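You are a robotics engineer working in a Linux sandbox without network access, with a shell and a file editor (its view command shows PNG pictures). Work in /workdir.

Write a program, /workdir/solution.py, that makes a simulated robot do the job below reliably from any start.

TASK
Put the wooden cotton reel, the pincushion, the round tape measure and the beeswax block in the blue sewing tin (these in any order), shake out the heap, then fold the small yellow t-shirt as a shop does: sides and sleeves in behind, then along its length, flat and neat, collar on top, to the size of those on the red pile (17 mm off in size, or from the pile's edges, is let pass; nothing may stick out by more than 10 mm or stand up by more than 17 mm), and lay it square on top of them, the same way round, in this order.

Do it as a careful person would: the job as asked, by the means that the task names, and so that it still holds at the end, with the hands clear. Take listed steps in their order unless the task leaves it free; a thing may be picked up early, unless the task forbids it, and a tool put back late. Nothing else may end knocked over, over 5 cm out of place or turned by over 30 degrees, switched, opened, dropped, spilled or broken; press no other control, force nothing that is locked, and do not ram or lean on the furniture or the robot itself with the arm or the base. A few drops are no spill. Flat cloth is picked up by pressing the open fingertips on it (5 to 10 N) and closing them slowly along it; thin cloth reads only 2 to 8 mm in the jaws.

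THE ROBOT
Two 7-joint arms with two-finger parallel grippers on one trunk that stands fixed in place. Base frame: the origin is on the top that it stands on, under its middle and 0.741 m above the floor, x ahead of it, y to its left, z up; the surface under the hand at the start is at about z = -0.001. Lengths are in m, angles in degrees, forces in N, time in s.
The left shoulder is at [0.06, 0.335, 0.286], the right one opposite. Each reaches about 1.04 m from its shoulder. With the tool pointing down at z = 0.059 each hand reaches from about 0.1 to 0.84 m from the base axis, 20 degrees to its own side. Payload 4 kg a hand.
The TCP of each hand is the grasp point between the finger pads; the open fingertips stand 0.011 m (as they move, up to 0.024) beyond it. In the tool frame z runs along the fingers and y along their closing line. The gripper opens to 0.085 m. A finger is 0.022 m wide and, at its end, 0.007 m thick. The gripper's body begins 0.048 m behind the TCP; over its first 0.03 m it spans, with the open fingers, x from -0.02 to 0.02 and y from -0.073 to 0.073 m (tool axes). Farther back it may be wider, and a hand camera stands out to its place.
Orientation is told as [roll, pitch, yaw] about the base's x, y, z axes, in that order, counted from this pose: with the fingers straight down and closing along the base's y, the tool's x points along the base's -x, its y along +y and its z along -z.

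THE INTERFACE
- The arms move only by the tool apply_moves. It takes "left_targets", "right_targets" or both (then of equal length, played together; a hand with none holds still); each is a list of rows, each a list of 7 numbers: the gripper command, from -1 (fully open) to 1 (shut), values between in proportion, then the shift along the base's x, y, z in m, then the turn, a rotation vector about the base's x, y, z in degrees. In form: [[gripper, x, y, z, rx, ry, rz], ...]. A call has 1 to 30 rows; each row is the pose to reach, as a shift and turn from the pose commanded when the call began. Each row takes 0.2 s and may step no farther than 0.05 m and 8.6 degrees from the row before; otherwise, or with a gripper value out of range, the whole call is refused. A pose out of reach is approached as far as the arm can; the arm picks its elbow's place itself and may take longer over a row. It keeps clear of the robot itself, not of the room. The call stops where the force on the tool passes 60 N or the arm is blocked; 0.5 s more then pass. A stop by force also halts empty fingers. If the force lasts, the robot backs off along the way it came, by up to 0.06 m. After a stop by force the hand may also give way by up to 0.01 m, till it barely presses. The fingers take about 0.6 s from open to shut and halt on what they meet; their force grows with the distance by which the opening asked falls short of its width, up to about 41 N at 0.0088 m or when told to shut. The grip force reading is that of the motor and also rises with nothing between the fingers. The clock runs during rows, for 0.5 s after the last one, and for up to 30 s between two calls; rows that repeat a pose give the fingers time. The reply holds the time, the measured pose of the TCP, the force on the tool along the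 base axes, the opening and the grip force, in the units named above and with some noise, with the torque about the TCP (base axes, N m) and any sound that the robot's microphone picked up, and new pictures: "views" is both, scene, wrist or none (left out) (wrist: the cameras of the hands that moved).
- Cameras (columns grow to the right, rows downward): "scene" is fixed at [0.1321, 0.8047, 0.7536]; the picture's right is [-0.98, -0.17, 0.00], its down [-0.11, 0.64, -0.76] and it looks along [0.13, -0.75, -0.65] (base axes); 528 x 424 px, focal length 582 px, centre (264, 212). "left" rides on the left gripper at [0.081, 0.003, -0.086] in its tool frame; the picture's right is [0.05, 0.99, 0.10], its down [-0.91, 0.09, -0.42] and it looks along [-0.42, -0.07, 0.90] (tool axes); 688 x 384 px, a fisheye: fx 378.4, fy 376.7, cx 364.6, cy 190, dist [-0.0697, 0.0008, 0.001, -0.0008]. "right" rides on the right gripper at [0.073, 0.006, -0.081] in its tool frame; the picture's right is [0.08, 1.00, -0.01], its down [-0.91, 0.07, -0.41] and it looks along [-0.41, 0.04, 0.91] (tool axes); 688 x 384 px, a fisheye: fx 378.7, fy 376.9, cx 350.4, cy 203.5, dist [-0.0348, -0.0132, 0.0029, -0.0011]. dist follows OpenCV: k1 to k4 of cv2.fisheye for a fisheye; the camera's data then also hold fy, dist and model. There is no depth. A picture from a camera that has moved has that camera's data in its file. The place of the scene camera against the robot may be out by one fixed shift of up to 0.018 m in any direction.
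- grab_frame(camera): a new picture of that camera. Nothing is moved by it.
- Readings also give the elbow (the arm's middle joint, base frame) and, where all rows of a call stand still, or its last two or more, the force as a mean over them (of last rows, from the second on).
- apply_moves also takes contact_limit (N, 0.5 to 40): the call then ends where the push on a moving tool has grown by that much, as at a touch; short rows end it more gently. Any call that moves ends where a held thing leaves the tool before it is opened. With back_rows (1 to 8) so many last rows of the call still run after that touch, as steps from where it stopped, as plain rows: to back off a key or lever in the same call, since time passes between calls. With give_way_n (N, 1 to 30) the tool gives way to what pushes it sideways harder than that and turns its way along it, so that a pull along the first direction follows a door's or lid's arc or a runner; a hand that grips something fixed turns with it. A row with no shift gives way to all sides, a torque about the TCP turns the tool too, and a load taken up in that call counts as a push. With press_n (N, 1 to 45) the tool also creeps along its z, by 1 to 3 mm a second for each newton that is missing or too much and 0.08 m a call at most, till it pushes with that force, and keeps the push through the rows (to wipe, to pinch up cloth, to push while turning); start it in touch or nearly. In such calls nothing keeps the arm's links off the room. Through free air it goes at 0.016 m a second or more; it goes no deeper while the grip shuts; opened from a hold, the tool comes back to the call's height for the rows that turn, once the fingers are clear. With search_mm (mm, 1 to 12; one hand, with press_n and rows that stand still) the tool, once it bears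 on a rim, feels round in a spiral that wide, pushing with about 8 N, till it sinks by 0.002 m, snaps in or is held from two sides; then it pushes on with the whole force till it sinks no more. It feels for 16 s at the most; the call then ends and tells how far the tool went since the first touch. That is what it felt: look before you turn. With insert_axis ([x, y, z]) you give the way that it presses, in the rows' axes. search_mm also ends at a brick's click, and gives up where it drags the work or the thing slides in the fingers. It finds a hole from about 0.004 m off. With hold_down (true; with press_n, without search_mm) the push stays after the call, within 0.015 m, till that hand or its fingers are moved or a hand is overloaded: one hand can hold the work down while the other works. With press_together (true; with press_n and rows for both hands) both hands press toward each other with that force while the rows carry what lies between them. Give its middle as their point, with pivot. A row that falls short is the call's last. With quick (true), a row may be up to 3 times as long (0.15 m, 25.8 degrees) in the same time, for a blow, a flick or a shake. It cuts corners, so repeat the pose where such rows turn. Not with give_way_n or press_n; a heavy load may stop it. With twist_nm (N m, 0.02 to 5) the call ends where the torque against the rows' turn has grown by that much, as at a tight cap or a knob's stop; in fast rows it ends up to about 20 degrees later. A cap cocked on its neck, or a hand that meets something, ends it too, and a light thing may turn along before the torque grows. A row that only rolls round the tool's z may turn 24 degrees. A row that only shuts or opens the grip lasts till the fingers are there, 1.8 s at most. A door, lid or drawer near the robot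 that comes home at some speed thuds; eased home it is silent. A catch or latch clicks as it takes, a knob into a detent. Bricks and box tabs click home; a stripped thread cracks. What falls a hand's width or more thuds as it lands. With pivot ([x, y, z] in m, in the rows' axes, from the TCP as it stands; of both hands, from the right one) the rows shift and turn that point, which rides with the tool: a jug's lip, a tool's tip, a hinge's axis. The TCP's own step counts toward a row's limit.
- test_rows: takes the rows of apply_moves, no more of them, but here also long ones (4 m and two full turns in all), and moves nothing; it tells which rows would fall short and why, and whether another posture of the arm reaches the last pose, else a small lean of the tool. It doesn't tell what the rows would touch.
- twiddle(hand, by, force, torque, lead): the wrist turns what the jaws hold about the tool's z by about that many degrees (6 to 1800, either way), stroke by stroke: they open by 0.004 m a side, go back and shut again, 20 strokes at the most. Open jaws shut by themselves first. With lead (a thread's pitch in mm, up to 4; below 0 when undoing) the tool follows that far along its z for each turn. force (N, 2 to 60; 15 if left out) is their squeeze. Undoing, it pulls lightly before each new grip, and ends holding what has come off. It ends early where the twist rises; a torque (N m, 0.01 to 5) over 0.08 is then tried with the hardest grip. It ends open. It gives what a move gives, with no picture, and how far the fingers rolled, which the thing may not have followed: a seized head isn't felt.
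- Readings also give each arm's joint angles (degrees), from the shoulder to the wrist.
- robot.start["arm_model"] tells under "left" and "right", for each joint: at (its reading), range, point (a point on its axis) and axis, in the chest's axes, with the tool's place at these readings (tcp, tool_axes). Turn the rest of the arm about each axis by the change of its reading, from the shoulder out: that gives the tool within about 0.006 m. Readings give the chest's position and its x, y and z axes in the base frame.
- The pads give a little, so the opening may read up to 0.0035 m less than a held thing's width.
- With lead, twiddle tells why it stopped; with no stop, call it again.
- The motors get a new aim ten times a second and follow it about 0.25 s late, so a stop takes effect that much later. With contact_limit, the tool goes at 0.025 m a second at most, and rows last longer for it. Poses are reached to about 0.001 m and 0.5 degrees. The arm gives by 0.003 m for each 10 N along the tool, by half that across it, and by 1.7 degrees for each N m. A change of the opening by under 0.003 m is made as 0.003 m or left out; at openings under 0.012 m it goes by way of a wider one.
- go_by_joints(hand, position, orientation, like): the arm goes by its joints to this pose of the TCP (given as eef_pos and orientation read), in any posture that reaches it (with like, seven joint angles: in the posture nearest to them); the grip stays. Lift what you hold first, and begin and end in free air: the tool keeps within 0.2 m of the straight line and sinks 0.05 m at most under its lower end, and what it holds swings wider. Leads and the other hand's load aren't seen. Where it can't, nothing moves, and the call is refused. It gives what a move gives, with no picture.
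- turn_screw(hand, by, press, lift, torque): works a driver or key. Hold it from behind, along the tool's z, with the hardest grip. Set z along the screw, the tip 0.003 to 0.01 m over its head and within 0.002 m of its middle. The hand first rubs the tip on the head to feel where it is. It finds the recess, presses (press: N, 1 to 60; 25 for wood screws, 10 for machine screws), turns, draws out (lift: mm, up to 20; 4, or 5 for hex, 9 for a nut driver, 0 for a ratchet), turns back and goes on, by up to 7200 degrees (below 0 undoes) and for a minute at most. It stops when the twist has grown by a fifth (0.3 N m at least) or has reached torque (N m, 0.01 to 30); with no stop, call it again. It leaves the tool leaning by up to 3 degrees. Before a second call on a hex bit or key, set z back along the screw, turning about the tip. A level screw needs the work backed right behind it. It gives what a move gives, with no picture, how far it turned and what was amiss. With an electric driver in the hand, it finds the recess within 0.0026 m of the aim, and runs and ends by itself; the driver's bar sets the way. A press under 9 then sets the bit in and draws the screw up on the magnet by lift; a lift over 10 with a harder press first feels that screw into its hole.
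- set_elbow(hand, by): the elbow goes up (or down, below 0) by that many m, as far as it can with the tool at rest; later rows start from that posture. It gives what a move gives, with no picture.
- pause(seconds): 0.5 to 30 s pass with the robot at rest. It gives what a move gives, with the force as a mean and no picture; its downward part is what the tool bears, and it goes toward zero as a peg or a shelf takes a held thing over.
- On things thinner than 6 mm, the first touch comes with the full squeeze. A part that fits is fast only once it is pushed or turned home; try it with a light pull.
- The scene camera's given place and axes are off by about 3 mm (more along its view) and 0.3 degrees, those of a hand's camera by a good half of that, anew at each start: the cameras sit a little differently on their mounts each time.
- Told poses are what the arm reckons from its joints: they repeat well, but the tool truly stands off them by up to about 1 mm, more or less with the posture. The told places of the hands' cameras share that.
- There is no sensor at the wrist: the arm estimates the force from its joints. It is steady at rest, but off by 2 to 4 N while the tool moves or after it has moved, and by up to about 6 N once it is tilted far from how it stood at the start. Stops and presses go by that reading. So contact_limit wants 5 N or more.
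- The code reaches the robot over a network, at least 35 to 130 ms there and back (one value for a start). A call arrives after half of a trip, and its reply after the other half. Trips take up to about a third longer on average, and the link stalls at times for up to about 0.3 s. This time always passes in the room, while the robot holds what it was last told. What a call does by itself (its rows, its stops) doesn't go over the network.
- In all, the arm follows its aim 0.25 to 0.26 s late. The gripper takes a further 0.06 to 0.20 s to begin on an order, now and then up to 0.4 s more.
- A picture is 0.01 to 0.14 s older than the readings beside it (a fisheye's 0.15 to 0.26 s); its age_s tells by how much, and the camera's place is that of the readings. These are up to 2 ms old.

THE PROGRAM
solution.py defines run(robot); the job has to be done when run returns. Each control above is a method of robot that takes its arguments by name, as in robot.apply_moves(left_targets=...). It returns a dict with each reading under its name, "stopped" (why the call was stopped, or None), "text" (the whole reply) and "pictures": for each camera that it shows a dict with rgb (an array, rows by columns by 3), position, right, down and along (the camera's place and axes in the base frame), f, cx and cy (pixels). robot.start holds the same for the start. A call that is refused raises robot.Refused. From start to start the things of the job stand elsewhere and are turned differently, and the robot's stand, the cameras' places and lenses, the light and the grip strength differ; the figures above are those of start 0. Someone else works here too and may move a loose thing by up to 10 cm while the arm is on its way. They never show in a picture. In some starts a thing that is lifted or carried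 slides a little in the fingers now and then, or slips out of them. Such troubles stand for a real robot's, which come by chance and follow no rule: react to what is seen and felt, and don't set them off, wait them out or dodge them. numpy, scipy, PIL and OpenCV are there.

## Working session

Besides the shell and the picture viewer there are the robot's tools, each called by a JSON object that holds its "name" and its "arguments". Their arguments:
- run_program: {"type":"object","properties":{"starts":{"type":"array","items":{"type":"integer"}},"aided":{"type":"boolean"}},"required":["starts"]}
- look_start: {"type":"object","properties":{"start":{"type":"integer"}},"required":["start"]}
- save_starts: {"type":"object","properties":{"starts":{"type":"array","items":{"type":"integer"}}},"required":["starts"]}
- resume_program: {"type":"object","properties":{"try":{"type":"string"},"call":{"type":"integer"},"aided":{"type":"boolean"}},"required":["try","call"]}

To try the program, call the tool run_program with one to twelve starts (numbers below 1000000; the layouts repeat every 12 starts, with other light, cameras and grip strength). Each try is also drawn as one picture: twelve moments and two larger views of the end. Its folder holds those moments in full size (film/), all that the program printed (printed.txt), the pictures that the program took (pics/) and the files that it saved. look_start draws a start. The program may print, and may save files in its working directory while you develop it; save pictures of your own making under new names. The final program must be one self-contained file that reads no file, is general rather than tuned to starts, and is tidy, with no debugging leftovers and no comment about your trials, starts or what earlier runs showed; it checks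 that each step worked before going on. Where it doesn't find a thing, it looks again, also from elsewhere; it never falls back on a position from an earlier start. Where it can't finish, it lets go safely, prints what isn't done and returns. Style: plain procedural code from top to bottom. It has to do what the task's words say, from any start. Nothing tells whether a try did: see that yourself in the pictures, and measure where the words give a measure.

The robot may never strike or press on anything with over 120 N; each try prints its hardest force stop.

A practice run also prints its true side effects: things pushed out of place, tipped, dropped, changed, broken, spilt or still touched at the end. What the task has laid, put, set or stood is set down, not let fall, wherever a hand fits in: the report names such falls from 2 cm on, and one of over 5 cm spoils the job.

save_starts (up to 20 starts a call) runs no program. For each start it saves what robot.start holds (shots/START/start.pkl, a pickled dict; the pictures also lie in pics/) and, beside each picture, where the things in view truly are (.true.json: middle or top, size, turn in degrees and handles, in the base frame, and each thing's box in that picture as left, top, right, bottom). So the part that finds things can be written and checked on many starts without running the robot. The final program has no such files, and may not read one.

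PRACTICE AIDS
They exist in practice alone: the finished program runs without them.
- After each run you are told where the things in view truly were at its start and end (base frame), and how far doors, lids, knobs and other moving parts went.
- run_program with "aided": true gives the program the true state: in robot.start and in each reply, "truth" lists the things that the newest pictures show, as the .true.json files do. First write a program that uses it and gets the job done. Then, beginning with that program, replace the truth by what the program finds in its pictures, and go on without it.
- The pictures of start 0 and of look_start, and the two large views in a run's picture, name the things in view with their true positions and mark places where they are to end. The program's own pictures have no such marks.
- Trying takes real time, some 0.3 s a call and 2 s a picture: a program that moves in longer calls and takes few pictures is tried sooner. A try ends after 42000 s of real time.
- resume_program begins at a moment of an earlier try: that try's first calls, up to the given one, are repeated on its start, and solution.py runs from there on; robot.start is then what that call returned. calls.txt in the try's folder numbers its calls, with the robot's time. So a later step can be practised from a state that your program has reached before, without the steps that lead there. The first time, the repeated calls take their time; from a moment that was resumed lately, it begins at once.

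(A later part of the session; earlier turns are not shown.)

View /workdir/pics/a.png

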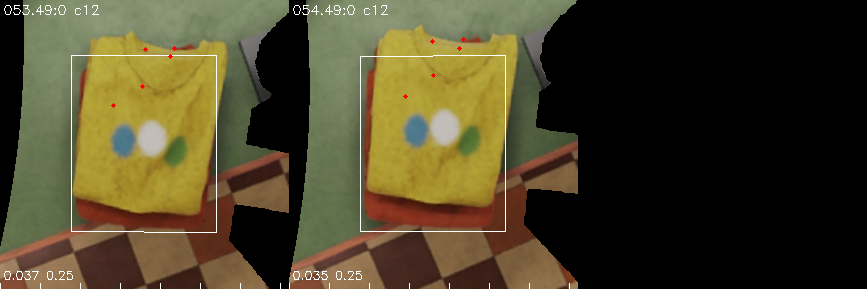

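```bash
cd /workdir && cp dev/e_main.py dev/e.py && cat dev/e_main.py dev/y_params.py dev/mk.py dev/b.sh && wc -l dev/[a-g]_*.py
```

```text
def main():
    try: job(st['robot'])
    finally: finish_measure()
_attempt = attempt
def attempt(what, step, times): return _attempt(what, step, min(times, 10))
_draw0 = draw
def draw(best, spot, looks=0):
    log('## tug', into(st['pile'], next(iter(best['path'].values()))[2][0]), np.array(spot)); return _draw0(best, spot, looks)
traced('survey', lambda r: (st['table'], st['table_z'])); traced('fill_tin'); traced('see_pile', lambda r: st['pile']); traced('choose_place', lambda r: (into(st['table'], st['place']), st['place'][2] - st['table'][2] + 90, into(st['place'], st['across'])))
traced('move_tin', lambda r: st['tin']); traced('spread'); traced('see_packet', lambda r: (into(st['pile'], r[0]), round(wrap(r[0][2] - st['pile'][2])), np.ptp(r[1], axis=0))); traced('follow_pile', lambda r: (st['pile'], into(st['home'], st['pile']), round(st['pile'][2] - st['home'][2]))); traced('push', lambda r: (into(st['home'], st['pile']), round(st['pile'][2] - st['home'][2]))); traced('next_push', lambda r: r); traced('see_stack', lambda r: (into(st['pile'], r[0]), round(wrap(r[0][2] - st['pile'][2])), np.ptp(r[1], axis=0))); traced('lay_on_pile')
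traced('best_landing', lambda r: (st.update(route=r['frames']), round(r['cost']), round(r['pile'][2] - st['home'][2])))
traced('see_cloth'); traced('see_things', lambda r: np.array(list(st['things'].values())).ravel())
traced('bulge', lambda r: r); traced('smooth_out')
_stroke = stroke
def stroke(*a, **k):
    n = DEV['n']; _stroke(*a, **k)
    if n == DEV['n']: log('cost no stroke', a[1], a[2])
P = dict(hop=1.7, pace=0.015)
job = run
import sys,pickle,glob,json,numpy as np,os
keys={}
if os.path.exists('dev/keys.pkl'): keys=pickle.load(open('dev/keys.pkl','rb'))
for f in glob.glob('shots/*/start.pkl'):
    n=int(f.split('/')[1])
    if n in [v[0] for v in keys.values()]: continue
    s=pickle.load(open(f,'rb'))
    zt=[t['foot_top_z'][0] for c in ('scene','left','right') for t in json.load(open(f'shots/{n}/pics/000_{c}.true.json'))['things'] if t['name']=='mending board'][0]
    keys[tuple(s['left_eef_pos'][:2])]=(n,zt)
pickle.dump(keys,open('dev/keys.pkl','wb'))
L=pickle.load(open('dev/layouts.pkl','rb'))
lay={i:([float(x) for x in B]+[float(a+90)],{k:(t['centre'][:2]+[t['yaw']],t['size'][:2]+[t['foot_top_z'][1]-T['mending board']['foot_top_z'][0]]) for k,t in T.items() if k in('mending board','blue sewing tin','dark willow basket','wicker basket','folded red t-shirt')}) for i,(a,B,u,v,T) in L.items()}
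src=''.join(open(f).read() for f in sys.argv[1:])
src+=f"\nKEYS={keys!r}\nLAY={lay!r}\ndef which():\n    p=np.array(st['robot'].start['left_eef_pos'][:2]); return KEYS[min(KEYS,key=lambda k:np.abs(p-k).sum())]\n"
s=pickle.load(open('shots/0/start.pkl','rb'))
src+=f"ARM0={ {k:s[k] for k in ('arm_model','chest position')}!r}\n"
open('solution.py','w').write(src); compile(src,'s','exec')
#!/bin/bash
cd /workdir; python3 dev/mk.py dev/a_motion.py dev/b_vision.py dev/c_room.py dev/d_things.py dev/e_cloth.py dev/f_pile.py dev/g_job.py dev/y_params.py dev/z_dev.py dev/z_exp.py dev/e_dry.py dev/e.py
export OMP_NUM_THREADS=1
[ $# -gt 0 ] && printf '%s\n' "$@" | xargs -P 2 -I{} sh -c 'python3 dev/fake.py $(echo {} | tr , " ") >/dev/null'
for s in "$@"; do f=/tmp/dry${s%%,*}/out.txt; echo -n "$s: "; grep -oE " t [0-9.]+" $f | tail -1 | tr '\n' ' '; grep -E "^cost|^[A-Za-z]*Error|^Failed|Trouble|Not done|line .* in " $f | sed 's/|.*//; s/ *File.*py", line [0-9]* *, in//' | tr '\n' ';' | cut -c1-420; echo; done
   536 dev/a_motion.py
   207 dev/b_vision.py
   140 dev/c_room.py
   140 dev/d_things.py
   305 dev/e_cloth.py
    23 dev/e_dry.py
    13 dev/e_lamp.py
    17 dev/e_main.py
   334 dev/f_pile.py
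   210 dev/g_job.py
  1925 total
```

```bash
cd /workdir && cat dev/f_pile.py
```

```text
# ---------------------------------------------------------------- onto the pile

GRIP_DEPTH = 0.02                   # how far in from its edge the folded shirt is pinched
SHORT = 0.03                        # how far short of its place it is laid first, so that the pile's corners show
AXLE = 0.044                        # how far behind its middle it turns when it is trailed
BODY = (0.2, 0.176)                 # a folded shirt without its collar
CORNERS, RIM = footprint(PILE, 1), footprint(PILE, 5)
NEAT = 0.016                        # how far the shirt's edges may seem to be off those of the pile
DRAG_RADIUS = 0.058                 # how far from its middle the pile's drag on the table acts

# Where the pile can be pushed, and the way into it there.
SPOTS = np.array([(x, side * PILE[1] / 2, -90 * side) for side in (-1, 1) for x in (-0.075, 0, 0.075)]
                 + [(end * PILE[0] / 2, y, 90 + 90 * end) for end in (-1, 1) for y in (-0.06, 0, 0.06)])


def see_pile():
    """Find the frame of the pile's top shirt, with x toward its collar and away from its print."""
    pictures = view(patch(st['pile'], (-0.14, -0.12), (0.14, 0.12), PILE[2]), (0.4, 0.48), steep=4)
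    frame, score = find(pictures, 'pile', st['pile'], 0.12)
    expect(score > SURE, 'the red pile is not to be seen')
    red, cells = from_above(pictures, redness, frame, 0.14, 0.034)[0], grid(0.14, CELL)
    inner = (np.abs(cells) < 0.07).all(2)
    red = red > 0.45 * np.median(red[inner])
    if cells[inner & ~red][:, 0].sum() > 0:
        frame, red = shifted(frame, 0, 0, 180), red[::-1, ::-1]
    exact = packet_of(frame, outline_of(red))[0]
    st['pile'][:] = exact if length(exact[:2] - frame[:2]) < 0.015 and abs(exact[2] - frame[2]) < 4 else frame


def off_body(frame, points):
    return beside(shifted(frame, -0.009), BODY, points)


def follow_pile(ways=(1, 1, 1)):
    """Correct x, y and yaw of the pile's top shirt by what the newest pictures show of it beside the yellow one."""
    red, known = from_above(st['pictures'], redness, st['pile'], 0.2, 0.036)
    cells, yellow = grid(0.2, CELL), outline_of(cv2.dilate(cloth_map(st['pictures'], st['pile'], 0.036)[0], disc(1)))
    expect(yellow is not None, 'the yellow shirt is not on the pile')
    known &= (cells[..., 0] < 0.06) & ~filled(cv2.convexHull(yellow.astype(np.float32))[:, 0], 0.2)
    over_table = free_room(out_of(st['pile'], cells), but='pile') > 0
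    votes = np.where(red > 0.7, 0.4 + 0.6 * over_table, -1) * known         # the floor has red tiles
    shifts = np.array([np.insert(grid(0.05, CELL), 2, yaw, axis=2) for yaw in range(-12, 13)])
    bodies = [off_body(np.array([0, 0, yaw]), grid(0.15, CELL)) < 0 for yaw in shifts[:, 0, 0, 2]]
    scores = [cv2.matchTemplate(votes.astype(np.float32), body.astype(np.float32), cv2.TM_CCORR) for body in bodies]
    st['pile'][:] = shifted(st['pile'], *shifts.reshape(-1, 3)[(scores - length(shifts * [1500, 1500, 3])).argmax()] * ways)


def see_packet(near):
    height, st['loose'] = level(near) + 0.012, near[2]
    outline = see_cloth(near, patch(near, (-0.14, -0.12), (0.14, 0.12), height), height, (0.42, 0.5), steep=5)
    expect(print_shows(outline), 'the front of the shirt is not on top')
    rough = best_fit(outline, CORNERS, 36)
    packet, outline = packet_of(shifted(near, *rough), into(rough, outline))
    expect(overlap(outline, CORNERS) > 0.75, 'the folded shirt is out of shape')
    return packet, outline


def fold_edge(outline):
    return np.median(edge(outline[:, ::-1], np.linspace(-0.06, 0.06, 7), -1))


def routes(packet, goal):
    """The frames along many routes on which the shirt, drawn by its fold, follows like a trailer to the goal.

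    Each is made of a straight, a bend, a straight, a bend and a straight; a radius above zero bends to the left.
    """
    radii = np.outer((1, -1), (0.07, 0.095, 0.125, 0.17, 0.25)).ravel()
    lead, first, second, last = np.transpose([*itertools.product(np.arange(0, 0.25, 0.04), radii, radii, (0, 0.03, 0.08, 0.15, 0.22, 0.3))])
    yaw = packet[2] + 180
    between = out_of(goal, np.c_[AXLE + last, -second]) - out_of(packet, np.c_[AXLE - lead, -first])
    slant = np.arcsin(np.clip((second - first) / length(between), -1, 1))
    across = bearing(between) - np.degrees(slant)
    bends = [np.abs(radius) * np.radians(np.sign(radius) * angle % 360) for radius, angle in ((first, across - yaw), (second, goal[2] + 180 - across))]
    legs = [(lead, np.inf), (bends[0], first), (length(between) * np.cos(slant), np.inf), (bends[1], second), (last, np.inf)]
    left, place = np.linspace(0, sum(long for long, _ in legs), 40), out_of(packet, (AXLE, 0))
    for long, radius in legs:
        part = np.clip(left, 0, long)
        angle = np.degrees(part / radius)
        left, place, yaw = left - long, place + (part * np.sinc(angle / 360))[..., None] * heading(yaw + angle / 2), yaw + angle
    return np.dstack([(place + AXLE * heading(yaw))[..., :2], yaw - 180])[:, np.abs(slant) < 1.5]


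def best_route(packet, pile):
    """The frames along a short, smooth route with room round it that brings the folded shirt onto a pile."""
    frames = routes(packet, shifted(pile, SHORT))
    swept = placed(frames[1:], RIM)
    steps, turns = length(np.diff(frames[..., :2], axis=0)), np.radians(np.diff(frames[..., 2], axis=0))
    near = np.clip(1 - beside(pile, PILE, swept).min(2) / 0.06, 0.0, 2.5)
    room = free_room(swept, but='pile').min(2)
    crowded = lack(room, 0.025, 0.002) + lack(room, 0.005, 0.0005)
    costs = (steps * (10 + 20 * near + crowded) + turns ** 2 / steps * (0.1 + 8 * near + (turns / steps / 12) ** 4)).sum(0)
    return {'cost': costs.min(), 'frames': frames[:, costs.argmin()], 'pile': pile}


def best_landing(packet):
    """The best route onto the pile, which may be turned toward it where room is short."""
    def turned(yaw):
        pile = shifted(st['home'], 0, np.clip(yaw / 500, -0.022, 0.022), yaw)
        room = free_room(out_of(pile, RIM), but='pile').min()
        return dearer(best_route(packet, pile), (yaw != 0) * (20 + abs(yaw) / 4 + lack(room, 0.005, 0.001)))

    return cheapest(map(turned, (0, -22, 22, -31, 31, -40, 40)), 55)


def pushed(x, y, way, far):
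    """How a folded shirt shifts and turns in its own frame when a spot of it is moved this far."""
    along, across, _ = heading(way).T
    spin = (x * across - y * along) / (DRAG_RADIUS ** 2 + x * x + y * y)
    angle = np.degrees(spin * far)
    drift = (along + spin * y) * heading(angle / 2).T + (across - spin * x) * heading(angle / 2 + 90).T
    return np.c_[(far * np.sinc(angle / 360) * drift[:2]).T, angle]


def plan_push(x, y, way, far):
    """A plan to push the pile with the side of the fingers, whose tips reach down to its lowest shirt."""
    first, middle, last = (shifted(shifted(st['pile'], *shift), x, y, way) for shift in pushed(x, y, np.full(3, way), np.linspace(0, far, 3)))
    stations = ((first, 0.02, 0.14, 25), (first, 0.02, 0.07, 8), (first, 0.02, 0, 0), (middle, 0, 0, 0), (last, 0, 0, 0),
                (last, 0.02, 0.003, 0), (last, 0.02, 0.14, 25))

    def planned(lean, hand):
        path = [(out_of(frame, (-back - FINGER / 2, 0), 0.006 + abs(lean) / 5000 + up),
                 turn(lean * heading(frame[2])) @ tool(frame[2], 11, frame[2]), slack) for frame, back, up, slack in stations]
        return dearer(plan_either_way({hand: path}, 0.01), abs(lean) / 5)

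    return cheapest(itertools.starmap(planned, itertools.product((0, 18, -18, 32, -32, 44, -44), HANDS)), 20)


def push(spot):
    """Push the pile (x, y, way, how far) and note where that should leave it."""
    best = plan_push(*spot)
    begin(best)
    (hand, path), = best['path'].items()
    if move({hand: [(*path[0], 0.01), path[1]]}) and move({hand: [path[2]]}, contact_limit=6):
        move({hand: path[3:]}, 0.015)
        st['pile'][:] = shifted(st['pile'], *pushed(*np.transpose([spot]))[0])
    else:
        move({hand: path[1::-1]})


def next_push(goal, failed):
    """The first of the two pushes that bring the pile nearest to a frame, at another spot than the failed ones."""
    reach = [plan_push(*spot, 0.04)['cost'] + BARRED * sum(all(spot[:2] == other[:2]) for other in failed) for spot in SPOTS]
    which, slant, far = np.transpose([*itertools.product(range(len(SPOTS)), (0, -20, 20), np.r_[0, 0.012:0.11:0.006])])
    pushes = np.c_[SPOTS[which.astype(int)] + np.outer(slant, (0, 0, 1)), far]
    shifts, costs = pushed(*pushes.T), (far > 0) * (3 + np.take(reach, which.astype(int)) / 10 + 20 * far + np.abs(slant) / 20)
    misses = (length(placed(shifts, shifts[:, :2]) - into(st['pile'], goal)) / 0.005) ** 2
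    misses += ((shifts[:, 2:] + shifts[:, 2] - wrap(goal[2] - st['pile'][2])) / 2) ** 2
    room = free_room(out_of(st['pile'], placed(shifts, RIM)), but='pile').min(1)
    cramped = lack(room, min(0.015, room[0], free_room(out_of(goal, RIM), but='pile').min()), 0.002)
    for _ in range(8):
        best = pushes[((misses + costs).min(1) + costs + cramped + BARRED * (far == 0)).argmin()]
        if plan_push(*best)['cost'] < BARRED:
            return best
        costs += BARRED * (far > 0) * (pushes[:, :3] == best[:3]).all(1)
    raise Failed('the pile is out of reach')


def pile_miss(goal):
    return length(st['pile'][:2] - goal[:2]) + abs(wrap(st['pile'][2] - goal[2])) / 400


def push_pile(goal, see, first=None):
    """Push the pile as near to a frame as it gets, after a first push if one is given; `see` finds it anew."""
    box, failed = st['boxes'].pop('pile'), []
    for attempt in range(7):
        if first is None and pile_miss(goal) < 0.017 + 0.002 * attempt:
            break
        with contextlib.suppress(Failed):
            failed.append(first or next_push(goal, failed))
            push(failed[-1])
            failed.clear()
            see()
        first = None
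    st['boxes']['pile'] = box


def plan_transfer(packet, outline):
    """A plan to drag the folded shirt low along the best route, lifting its fold only over the pile's edge."""
    packet = shifted(packet, fold_edge(outline) + PILE[0] / 2)
    frames, grip = best_route(packet, st['pile'])['frames'], np.array([(GRIP_DEPTH - PILE[0] / 2, 0)])
    places = placed(frames, grip)[:, 0]
    run = np.cumsum(length(np.diff(places, axis=0, prepend=places[:1])))
    fold = beside(st['pile'], PILE, placed(frames, grip + np.outer((-0.08, 0, 0.08), (0, 1))))
    first, rim = (run[off > -0.005].max(initial=0) for off in (fold.min(1), fold[:, 1]))
    nodes = np.linspace(0, run[-1], 2 + int(run[-1] / 0.04))
    heights = np.interp(nodes, [first - 0.12, first - 0.035, min(rim + 0.015, run[-1] - 0.05), run[-1]], [0.035, 0.1, 0.1, PILE[2] + 0.02])
    frames = np.column_stack([np.interp(nodes, run, column) for column in frames.T])
    places, outs = placed(frames, grip)[:, 0], frames[:, 2] + 180
    path = [(at(place, height), tool(angle + 90), 58) for place, height, angle in zip(places, heights, outs)]
    end, axes, _ = path.pop()
    path += [(end + far * heading(outs[-1]), axes, 35) for far in (0, 0.06)]
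    plans = (plan_pinch({hand: (at(places[0], 0.004), outs[0])}, {hand: path[1:]}, 2 * GRIP_DEPTH) for hand in HANDS)
    return dict(cheapest(plans), frames=frames, places=places)


def lay_down(hand, spot, looks=0):
    """Let go of the shirt at a spot (x, y, way out) of the top red one; with looks, hop after that where it is dragged along."""
    axes = upright(hand)

    def over_spot(far, height):
        return out_of(shifted(st['pile'], *spot), (far, 0), PILE[2] + height), axes, 46

    for _ in range(looks):
        st['pictures'] = [look(hand)]
        follow_pile((1, 0, 0))
        far = length((over_spot(0, 0)[0] - pose(hand)[0])[:2])
        if far < 0.006 or into(st['table'], st['pile'])[1] > TABLE[1] - 0.1:
            break
        carry({hand: [over_spot(-far, 0.02 + P['hop'] * far), over_spot(-far / 3, 0.02 + P['hop'] * far), over_spot(0, 0.02)]}, pace=P['pace'])
    carry({hand: [over_spot(0, 0.012)]})
    move({hand: [(None, None, 0.025)]})
    carry({hand: [over_spot(0.035, 0.024), over_spot(0.035, 0.12)]}, pace=0.02)


def draw(best, spot, looks=0):
    """Draw the shirt as planned and lay it down at a spot of the pile; False if it does not get there."""
    try:
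        (hand, path), = pinch(best).items()
        kept(follow({hand: path[:-1]}, 0.025))
        lay_down(hand, spot, looks)
        return True
    except Failed as trouble:
        print('Trouble with drawing the shirt: %s' % trouble)
        release()
        return False


def transfer(packet):
    """Draw the folded shirt onto the pile, taking it anew where it slips out on the way."""
    for _ in range(4):
        best = plan_transfer(*see_packet(packet))
        if draw(best, (GRIP_DEPTH + SHORT - PILE[0] / 2, 0, 180), looks=4):
            return
        away = length(best['places'] - pose(*best['path'])[0][:2])
        packet = best['frames'][away.argmin() if away.min() < 0.04 else 0]
        if pile_miss(packet) < 0.12:
            return
    raise Failed('the shirt does not get onto the pile')


def off_edges(packet, outline):
    """How far the shirt's edges lie from those of the pile, at the most."""
    points = into(st['pile'], out_of(packet, outline))
    return np.abs([points.max(0), -points.min(0)] - CORNERS[0]).max()


def off_square(packet, outline):
    """The same for its edges and corners."""
    return max(off_edges(packet, outline), np.abs(into(st['pile'], out_of(packet, 0.7 * CORNERS)) - 0.7 * CORNERS).max())


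def tug(packet, outline, allowed):
    """Draw the shirt square on the pile by the best spot of its fold or sides; False if there is no need or no gain."""
    spots = [(edge(outline[:, ::-1], y, -1) + GRIP_DEPTH, y, 180) for y in np.linspace(-0.05, 0.05, 11)]
    spots += [(x, edge(outline, x, side) - side * GRIP_DEPTH, 90 * side) for side in (-1, 1) for x in np.linspace(-0.06, 0.04, 11)]
    x, y, out, slant, far = np.transpose([(*spot, slant, far) for spot in spots for slant in range(-50, 51, 5) for far in np.arange(0.004, 0.1, 0.002)])
    shifts = pushed(x, y, out + slant, far)
    costs = (length(shifts[:, :2] - into(packet, st['pile'])) / 0.003) ** 2 + ((shifts[:, 2] - wrap(st['pile'][2] - packet[2])) / 1.7) ** 2
    i = (costs + (slant / 35) ** 2 + np.where(out == 180, (y / 0.04) ** 2, 4)).argmin()
    if off_square(packet, outline) < max(allowed, off_square(shifted(packet, *shifts[i]), outline) + 0.004):
        return False
    start, stretch = shifted(packet, x[i], y[i], out[i]), 0.004 + 0.25 * min(far[i], 0.04)
    end = shifted(shifted(shifted(packet, *shifts[i]), x[i], y[i], out[i]), stretch)
    path = [(out_of(end, (beyond, 0), PILE[2] + 0.02), tool(end[2] + 90), 35) for beyond in (0, 0.035)]
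    best = cheapest(plan_pinch({hand: (at(start, 0.004), start[2])}, {hand: path}, 2 * GRIP_DEPTH) for hand in HANDS)
    draw(best, (*into(st['pile'], end), end[2] - st['pile'][2]))
    return best['cost'] < BARRED


def see_stack():
    """Look at the shirt on the pile and at the red one under it; give the shirt's frame and outline."""
    packet, outline = see_packet(st['pile'])
    follow_pile()
    return packet, outline


def bulge(outline, longer=0.005):
    """The point that sticks out farthest from a folded shirt, which may be so much too long, and the shift that would bring it in."""
    right, left = (np.median(edge(outline, np.linspace(-0.085, 0.085, 18), side)) for side in (-1, 1))
    shifts = np.clip(outline, (fold_edge(outline), right), (outline[:, 0].min() + PILE[0] + longer, left)) - outline
    worst = length(shifts) > length(shifts).max() - CELL
    worst &= length(outline - outline[length(shifts).argmax()]) < 0.04
    return outline[worst].mean(0), shifts[length(shifts).argmax()]


def smooth_out():
    """Pat the shirt on the pile flat and stroke in what sticks out; give its frame and outline."""
    packet, _ = see_packet(st['pile'])
    for spot in itertools.product(np.linspace(-0.076, 0.076, 5), (-0.056, 0, 0.056)):
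        stroke(packet, spot, spot, PILE[2] + 0.005)
    packet, outline = see_packet(st['pile'])
    for spring in (0.008, 0.012, 0.016):
        point, shift = bulge(outline)
        if length(shift) > 0.007:
            start, end, pleat = point + np.outer((0.022, 0.022 + length(shift) + spring, 0.077), unit(shift))
            stroke(packet, start, end, PILE[2] + 0.006, closings=bearing(shift) + np.array([0, 45, -45, 90]))
            stroke(packet, pleat, pleat, PILE[2] + 0.005)
            packet, outline = see_packet(st['pile'])
    return packet, outline


def check_stack(packet, outline, allowed):
    expect(np.abs(np.ptp(outline, axis=0) - PILE[:2]).max() < allowed, 'the shirt is not of the size of the red ones')
    expect(off_edges(packet, outline) < allowed, 'the shirt does not lie square on the pile')


def lay_on_pile(packet):
    """Turn the pile toward the folded shirt if need be, draw the shirt onto it, square them and push the pile back."""
    see_pile()
    landing = best_landing(packet)['pile']
    st['boxes']['shirt'] = (packet, PILE)
    push_pile(landing, see_pile)
    del st['boxes']['shirt']
    landing = st['pile'].copy()
    transfer(packet)
    slipped = -into(landing, st['pile'])[0]
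    if slipped > 0.012:
        see_stack()
        push_pile(landing, see_stack, (-PILE[0] / 2, 0, 0, slipped + 0.004))
    packet, outline = see_stack()
    for allowed in (0.008, 0.0105, 0.012, 0.013):
        if tug(packet, outline, allowed):
            packet, outline = see_packet(st['pile'])
    check_stack(packet, outline, 2 * NEAT)
    under = (*into(packet, st['pile']), st['pile'][2] - packet[2])
    push_pile(st['home'], lambda: np.copyto(st['pile'], shifted(see_packet(st['pile'])[0], *under)))
    packet, outline = smooth_out()
    for allowed in (0.014, 0.015):
        if tug(packet, outline, allowed):
            packet, outline = smooth_out()
    expect(length(bulge(outline, NEAT)[1]) < 0.0105, 'a part of the shirt sticks out')
    check_stack(packet, outline, NEAT)
```

```bash
cd /workdir && cat dev/g_job.py
```

```text
# ---------------------------------------------------------------- the job

def best_frame(frames, costs, judge, good, apart):
    """The best of some frames by their rough costs, together with what a closer look by `judge` adds."""
    tried = []
    while len(tried) < 20 and len(frames) and min(tried, default=(np.inf,))[0] > costs.min() + good + 5 * len(tried):
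        frame = frames[costs.argmin()]
        tried.append((costs.min() + judge(frame), *frame))
        different = length(frames[:, :2] - frame[:2]) + 0.002 * np.abs(frames[:, 2] - frame[2]) > apart
        frames, costs = frames[different], costs[different]
    expect(tried, 'there is no room on the table')
    return np.array(min(tried)[1:])


def reach_cost(hand, places, x, y, *outs):
    """A rough cost for a hand to pinch at a spot, best with the first of these bearings, for each of many folding places."""
    leans, outs = np.radians([0, 16, -16, 25, -25, 35, -35])[:, None, None, None], np.array(outs)[:, None]
    tips = np.c_[placed(places, np.array([(x, y)]))[:, 0], np.zeros(len(places))]
    span = length(tips + (TIP + WRIST) * (np.sin(leans) * heading(places[:, 2] + outs + 90) + np.cos(leans) * UP) - shoulder(hand))
    costs = lack(span, 0.28, 0.015) + lack(-span, -0.68, 0.012) + lack(-span, -0.712, 0.001) + 6 * leans[..., 0] ** 2
    costs += np.abs(outs - outs[0]) / 3 + lack(length(tips[:, :2] - shoulder(hand)[:2]), 0.27, 0.008)
    return costs.min((0, 1)) + lack(np.abs(beside(st['board'], BOARD, tips)), 0.048, 0.009)


def pinching_cost(places, first, second):
    """The same for both hands at two spots."""
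    return np.minimum(*(reach_cost('left', places, *a) + reach_cost('right', places, *b) for a, b in ((first, second), (second, first))))


def folding_cost(place):
    st['place'], cost = place, plan_length(shifted(place, 0.012), outline_of(filled(STRIP)))['cost']
    for side in (-1, 1):
        cost += plan_side(place, outline_of(filled(OPEN)), side, side * WIDTH / 2)['cost'] if cost < BARRED else BARRED
    return cost


def opening_cost(across):
    st['across'] = across
    return plan_shoulders(outline_of(filled(ACROSS)))['cost']


def choose_place():
    """Choose where to fold, with room for the open shirt and its edges in reach, and where to lay it across first."""
    places = np.array([shifted(st['table'], along, out, yaw - 90) for along in np.arange(0.25, TABLE[0] - 0.25, 0.015)
                       for out in np.arange(0.25, 0.5, 0.015) for yaw in range(-40, 41, 10)])
    places = places[free_room(placed(places, RIM - [0.13, 0]), but='pile').min(1) > 0]
    room = free_room(placed(places, outline_of(filled(OPEN))[::20])).min(1)
    places, room = places[room > 0], room[room > 0]
    costs = lack(room, 0.035, 0.006) + lack(free_room(placed(places, OPEN[[3, 5, 6, 8]])), 0.085, 0.012).sum(1)
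    costs += (places[:, 2] / 20) ** 2 + ((places[:, 2] + 90 - st['table'][2]) / 15) ** 2
    costs += pinching_cost(places, (0.2, 0.07, 0, 35), (0.2, -0.07, 0, -35))
    for side in (-1, 1):
        costs += pinching_cost(places, (-0.16, 0.16 * side, 90 * side, 125 * side, 170 * side), (0.11, 0.24 * side, 90 * side))
    st['place'] = best_frame(places, costs, folding_cost, 40, 0.03)
    shifts = lattice((-0.08, -0.06), (0.08, 0.06), 13)
    places = np.array([shifted(st['place'], *shift) for shift in shifts])
    costs = lack(free_room(placed(places, ACROSS)).min(1), 0.06, 0.008) + (length(shifts) / 0.03) ** 2
    st['across'] = best_frame(places, costs + pinching_cost(places, (-0.058, 0.235, 82, 57), (0.17, -0.008, 12, -13)), opening_cost, 30, 0.025)


def see_heap():
    """Search the table for the yellow shirt, and give a frame at it and its outline."""
    for frame in [st['place'], st['pile']] + [shifted(st['table'], along, 0.4) for along in (0.35, 1.1)]:
        with contextlib.suppress(Failed):
            outline = see_cloth(frame, patch(frame, (-0.3, -0.15), (0, 0.15)), 0.01)
            middle = shifted(frame, *outline.mean(0))
            if level(middle) < PILE[2] and np.abs(outline).max() < REACH - 0.01:
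                return frame, outline
            return middle, see_cloth(middle, patch(middle, (-0.15, -0.15), (0.15, 0.15)), level(middle) + 0.01)
    raise Failed('the yellow shirt is not to be seen')


def parking_cost(goal):
    """What it costs to take the tin to a place and back, and to fold while it stands there."""
    cost = 2 * plan_tin(st['tin'], goal)['cost'] + 2 * plan_tin(goal, st['tin'])['cost']
    if cost < BARRED:
        st['boxes']['tin'] = (goal, (*TIN[:2], TIN_FULL))
        cost += folding_cost(st['place'])
        del st['boxes']['tin']
    return cost


def parking_place(heap):
    """A place for the tin that is out of the way of the folding and of the way from there to the pile."""
    home = st['tin']
    goals = np.array([np.r_[shifted(st['table'], along, out)[:2], home[2] + wrap(st['table'][2] + yaw - home[2], 180)]
                      for along in np.arange(0.1, TABLE[0], 0.025) for out in np.arange(0.09, TABLE[1], 0.025) for yaw in (0, 45, 90, 135)])
    goals = goals[free_room(placed(goals, footprint(TIN))).min(1) > 0.008]
    steps = np.linspace(home, goals, 18)
    walls = placed(steps, np.array([(TIN[0] / 2, 0), (-TIN[0] / 2, 0)]))
    astray = np.linspace(walls[0], walls[-1], len(walls)) - walls
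    swept = (placed(steps, footprint(TIN))[:, :, None] + astray[:, :, :, None])[1:]
    room = np.minimum(free_room(swept), beside(*heap, swept)).min((0, 2, 3))
    frames = best_landing(shifted(st['place'], -0.13, 0, 180))['frames']
    busy = [(st['place'], (0.47, 0.52)), (st['board'], BOARD)] + [(frame, PILE) for frame in frames[::2]]
    clear = np.min([beside(*box, swept[-1, :, 0]).min(1) for box in busy], 0)
    costs = lack(room, 0.02, 0.003) + lack(clear, 0.07, 0.012) + 5 * length(goals[:, :2] - home[:2]) + np.abs(goals[:, 2] - home[2]) / 60
    spans = np.array([length(walls - shoulder(hand)[:2]) for hand in HANDS])
    costs += (lack(spans, 0.25, 0.01) + lack(-spans, -0.66, 0.005) + lack(into(st['table'], walls).min(-1), 0.1, 0.01)).max(1).min((0, 2))
    return best_frame(goals, costs, parking_cost, 30 + folding_cost(st['place']), 0.1)


def spread(frame, outline, tip):
    """Pick the shirt up by a tip, shake it out and lay it open, face down; give its frame and outline."""
    st['loose'] = frame[2] + bearing(tip - outline.mean(0)) + 100
    take_tip(frame, outline, tip)
    st['loose'] = st['place'][2]
    take_tail()
    outline = lay_across()
    plain, mirrored = likeness(outline, ACROSS), likeness(outline, ACROSS * [1, -1])
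    st['loose'] = st['place'][2] - 80 if mirrored > max(plain, 0.73) and print_shows(outline) else None
    expect(plain > 0.86, 'the shirt is still tangled')
    expect(not print_shows(outline), 'the shirt lies face up')
    follow(pinch(plan_shoulders(outline)))
    release()
    outline = see_cloth(st['place'], patch(st['place'], (-0.21, -0.22), (0.22, 0.22)))
    st['loose'] = st['place'][2] + (-90 if print_shows(outline) else 90)
    expect(not print_shows(outline), 'the shirt lies face up')
    frame, outline = lined_up(st['place'], outline)
    expect(overlap(outline, OPEN) > 0.88, 'the shirt does not lie open')
    return frame, outline


def fold(frame, outline):
    """Fold the open shirt's sides in and its collar end over, and brush that out; give the folded shirt's frame."""
    xs, line = np.linspace(-0.17, 0.13, 13), -WIDTH / 2
    for side in (-1, 1):
        lead_cloth(plan_side(frame, outline, side, line))
        outline = see_cloth(frame, patch(frame, (-0.21, -0.11), (0.23, 0.17 - 0.06 * side)), 0.01)
        expect(np.abs(edge(outline, xs, side) - line).max() < 0.025, 'a side is not folded in straight')
        line = np.median(edge(outline, xs, side)) + WIDTH
    lead_cloth(plan_length(frame, outline))
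    packet, _ = see_packet(shifted(frame, -0.13, 0, 180))
    for height in (0.02, 0.014):
        stroke(packet, (0.015, 0), (0.125, 0), height + level(out_of(packet, (0.06, 0))), 0.06, (90, 55, 125), rise=0.008)
        packet, outline = see_packet(packet)
        if np.ptp(outline[:, 0]) > 0.21:
            break
    _, shift = bulge(outline)
    st['loose'] = packet[2] + bearing(-shift)
    expect(abs(shift[1]) < 0.025, 'a sleeve sticks out')
    return packet


def make_room():
    """Choose where to fold and carry the tin out of the way."""
    see_pile()
    st.setdefault('home', st['pile'].copy())
    st.setdefault('tin home', st['tin'])
    choose_place()
    frame, outline = see_heap()
    move_tin(parking_place((shifted(frame, *(outline.min(0) + outline.max(0)) / 2), np.ptp(outline, axis=0))))


def put_shirt_away():
    """Shake out, fold and lay the shirt.

    After a mishap it is taken by its far corner on the side st['loose'], or by a sleeve if that is None.
    """
    frame, outline = see_heap()
    if 'loose' not in st:
        tip = outline[(length(outline - outline.mean(0)) - 0.2 * length(outline - into(frame, st['board']))).argmax()]
    elif st['loose'] is None:
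        tip = sleeve_tip(outline)
    else:
        tip = far_corner(frame, outline, st['loose'])
    lay_on_pile(fold(*spread(frame, outline, tip)))


def put_pile_back():
    if 'home' in st and pile_miss(st['home']) > 0.04:
        push_pile(st['home'], see_pile if st['left undone'] else see_stack)
        expect(pile_miss(st['home']) < 0.045, 'it does not get there')


def put_tin_back():
    if 'tin home' in st:
        move_tin(st['tin home'])
        fill_tin()


def attempt(what, step, times):
    """Try a step up to so many times, letting go after each mishap; False if it is left undone."""
    for _ in range(times):
        try:
            step()
            return True
        except Failed as trouble:
            print('Trouble with %s: %s' % (what, trouble))
            release()
    st['left undone'].append(what)
    return False


def run(robot):
    st.clear()
    st.update({'robot': robot, 'now': robot.start, 'boxes': {}, 'table_z': -0.004, 'left undone': []})
    st['gap'] = {hand: jaw(hand) for hand in HANDS}
    read_arms(robot.start)
    read_cameras(robot.start)
    steps = [('finding the things', survey, 3), ('filling the tin', fill_tin, 3), ('making room to fold', make_room, 3),
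             ('folding the shirt onto the pile', put_shirt_away, 30)]
    while steps and attempt(*steps.pop(0)):
        pass
    st['left undone'] += [what for what, _, _ in steps]
    attempt('putting the pile back', put_pile_back, 2)
    attempt('putting the tin back', put_tin_back, 3)
    print('Not done: ' + '; '.join(st['left undone']) if st['left undone'] else 'Done.')
```

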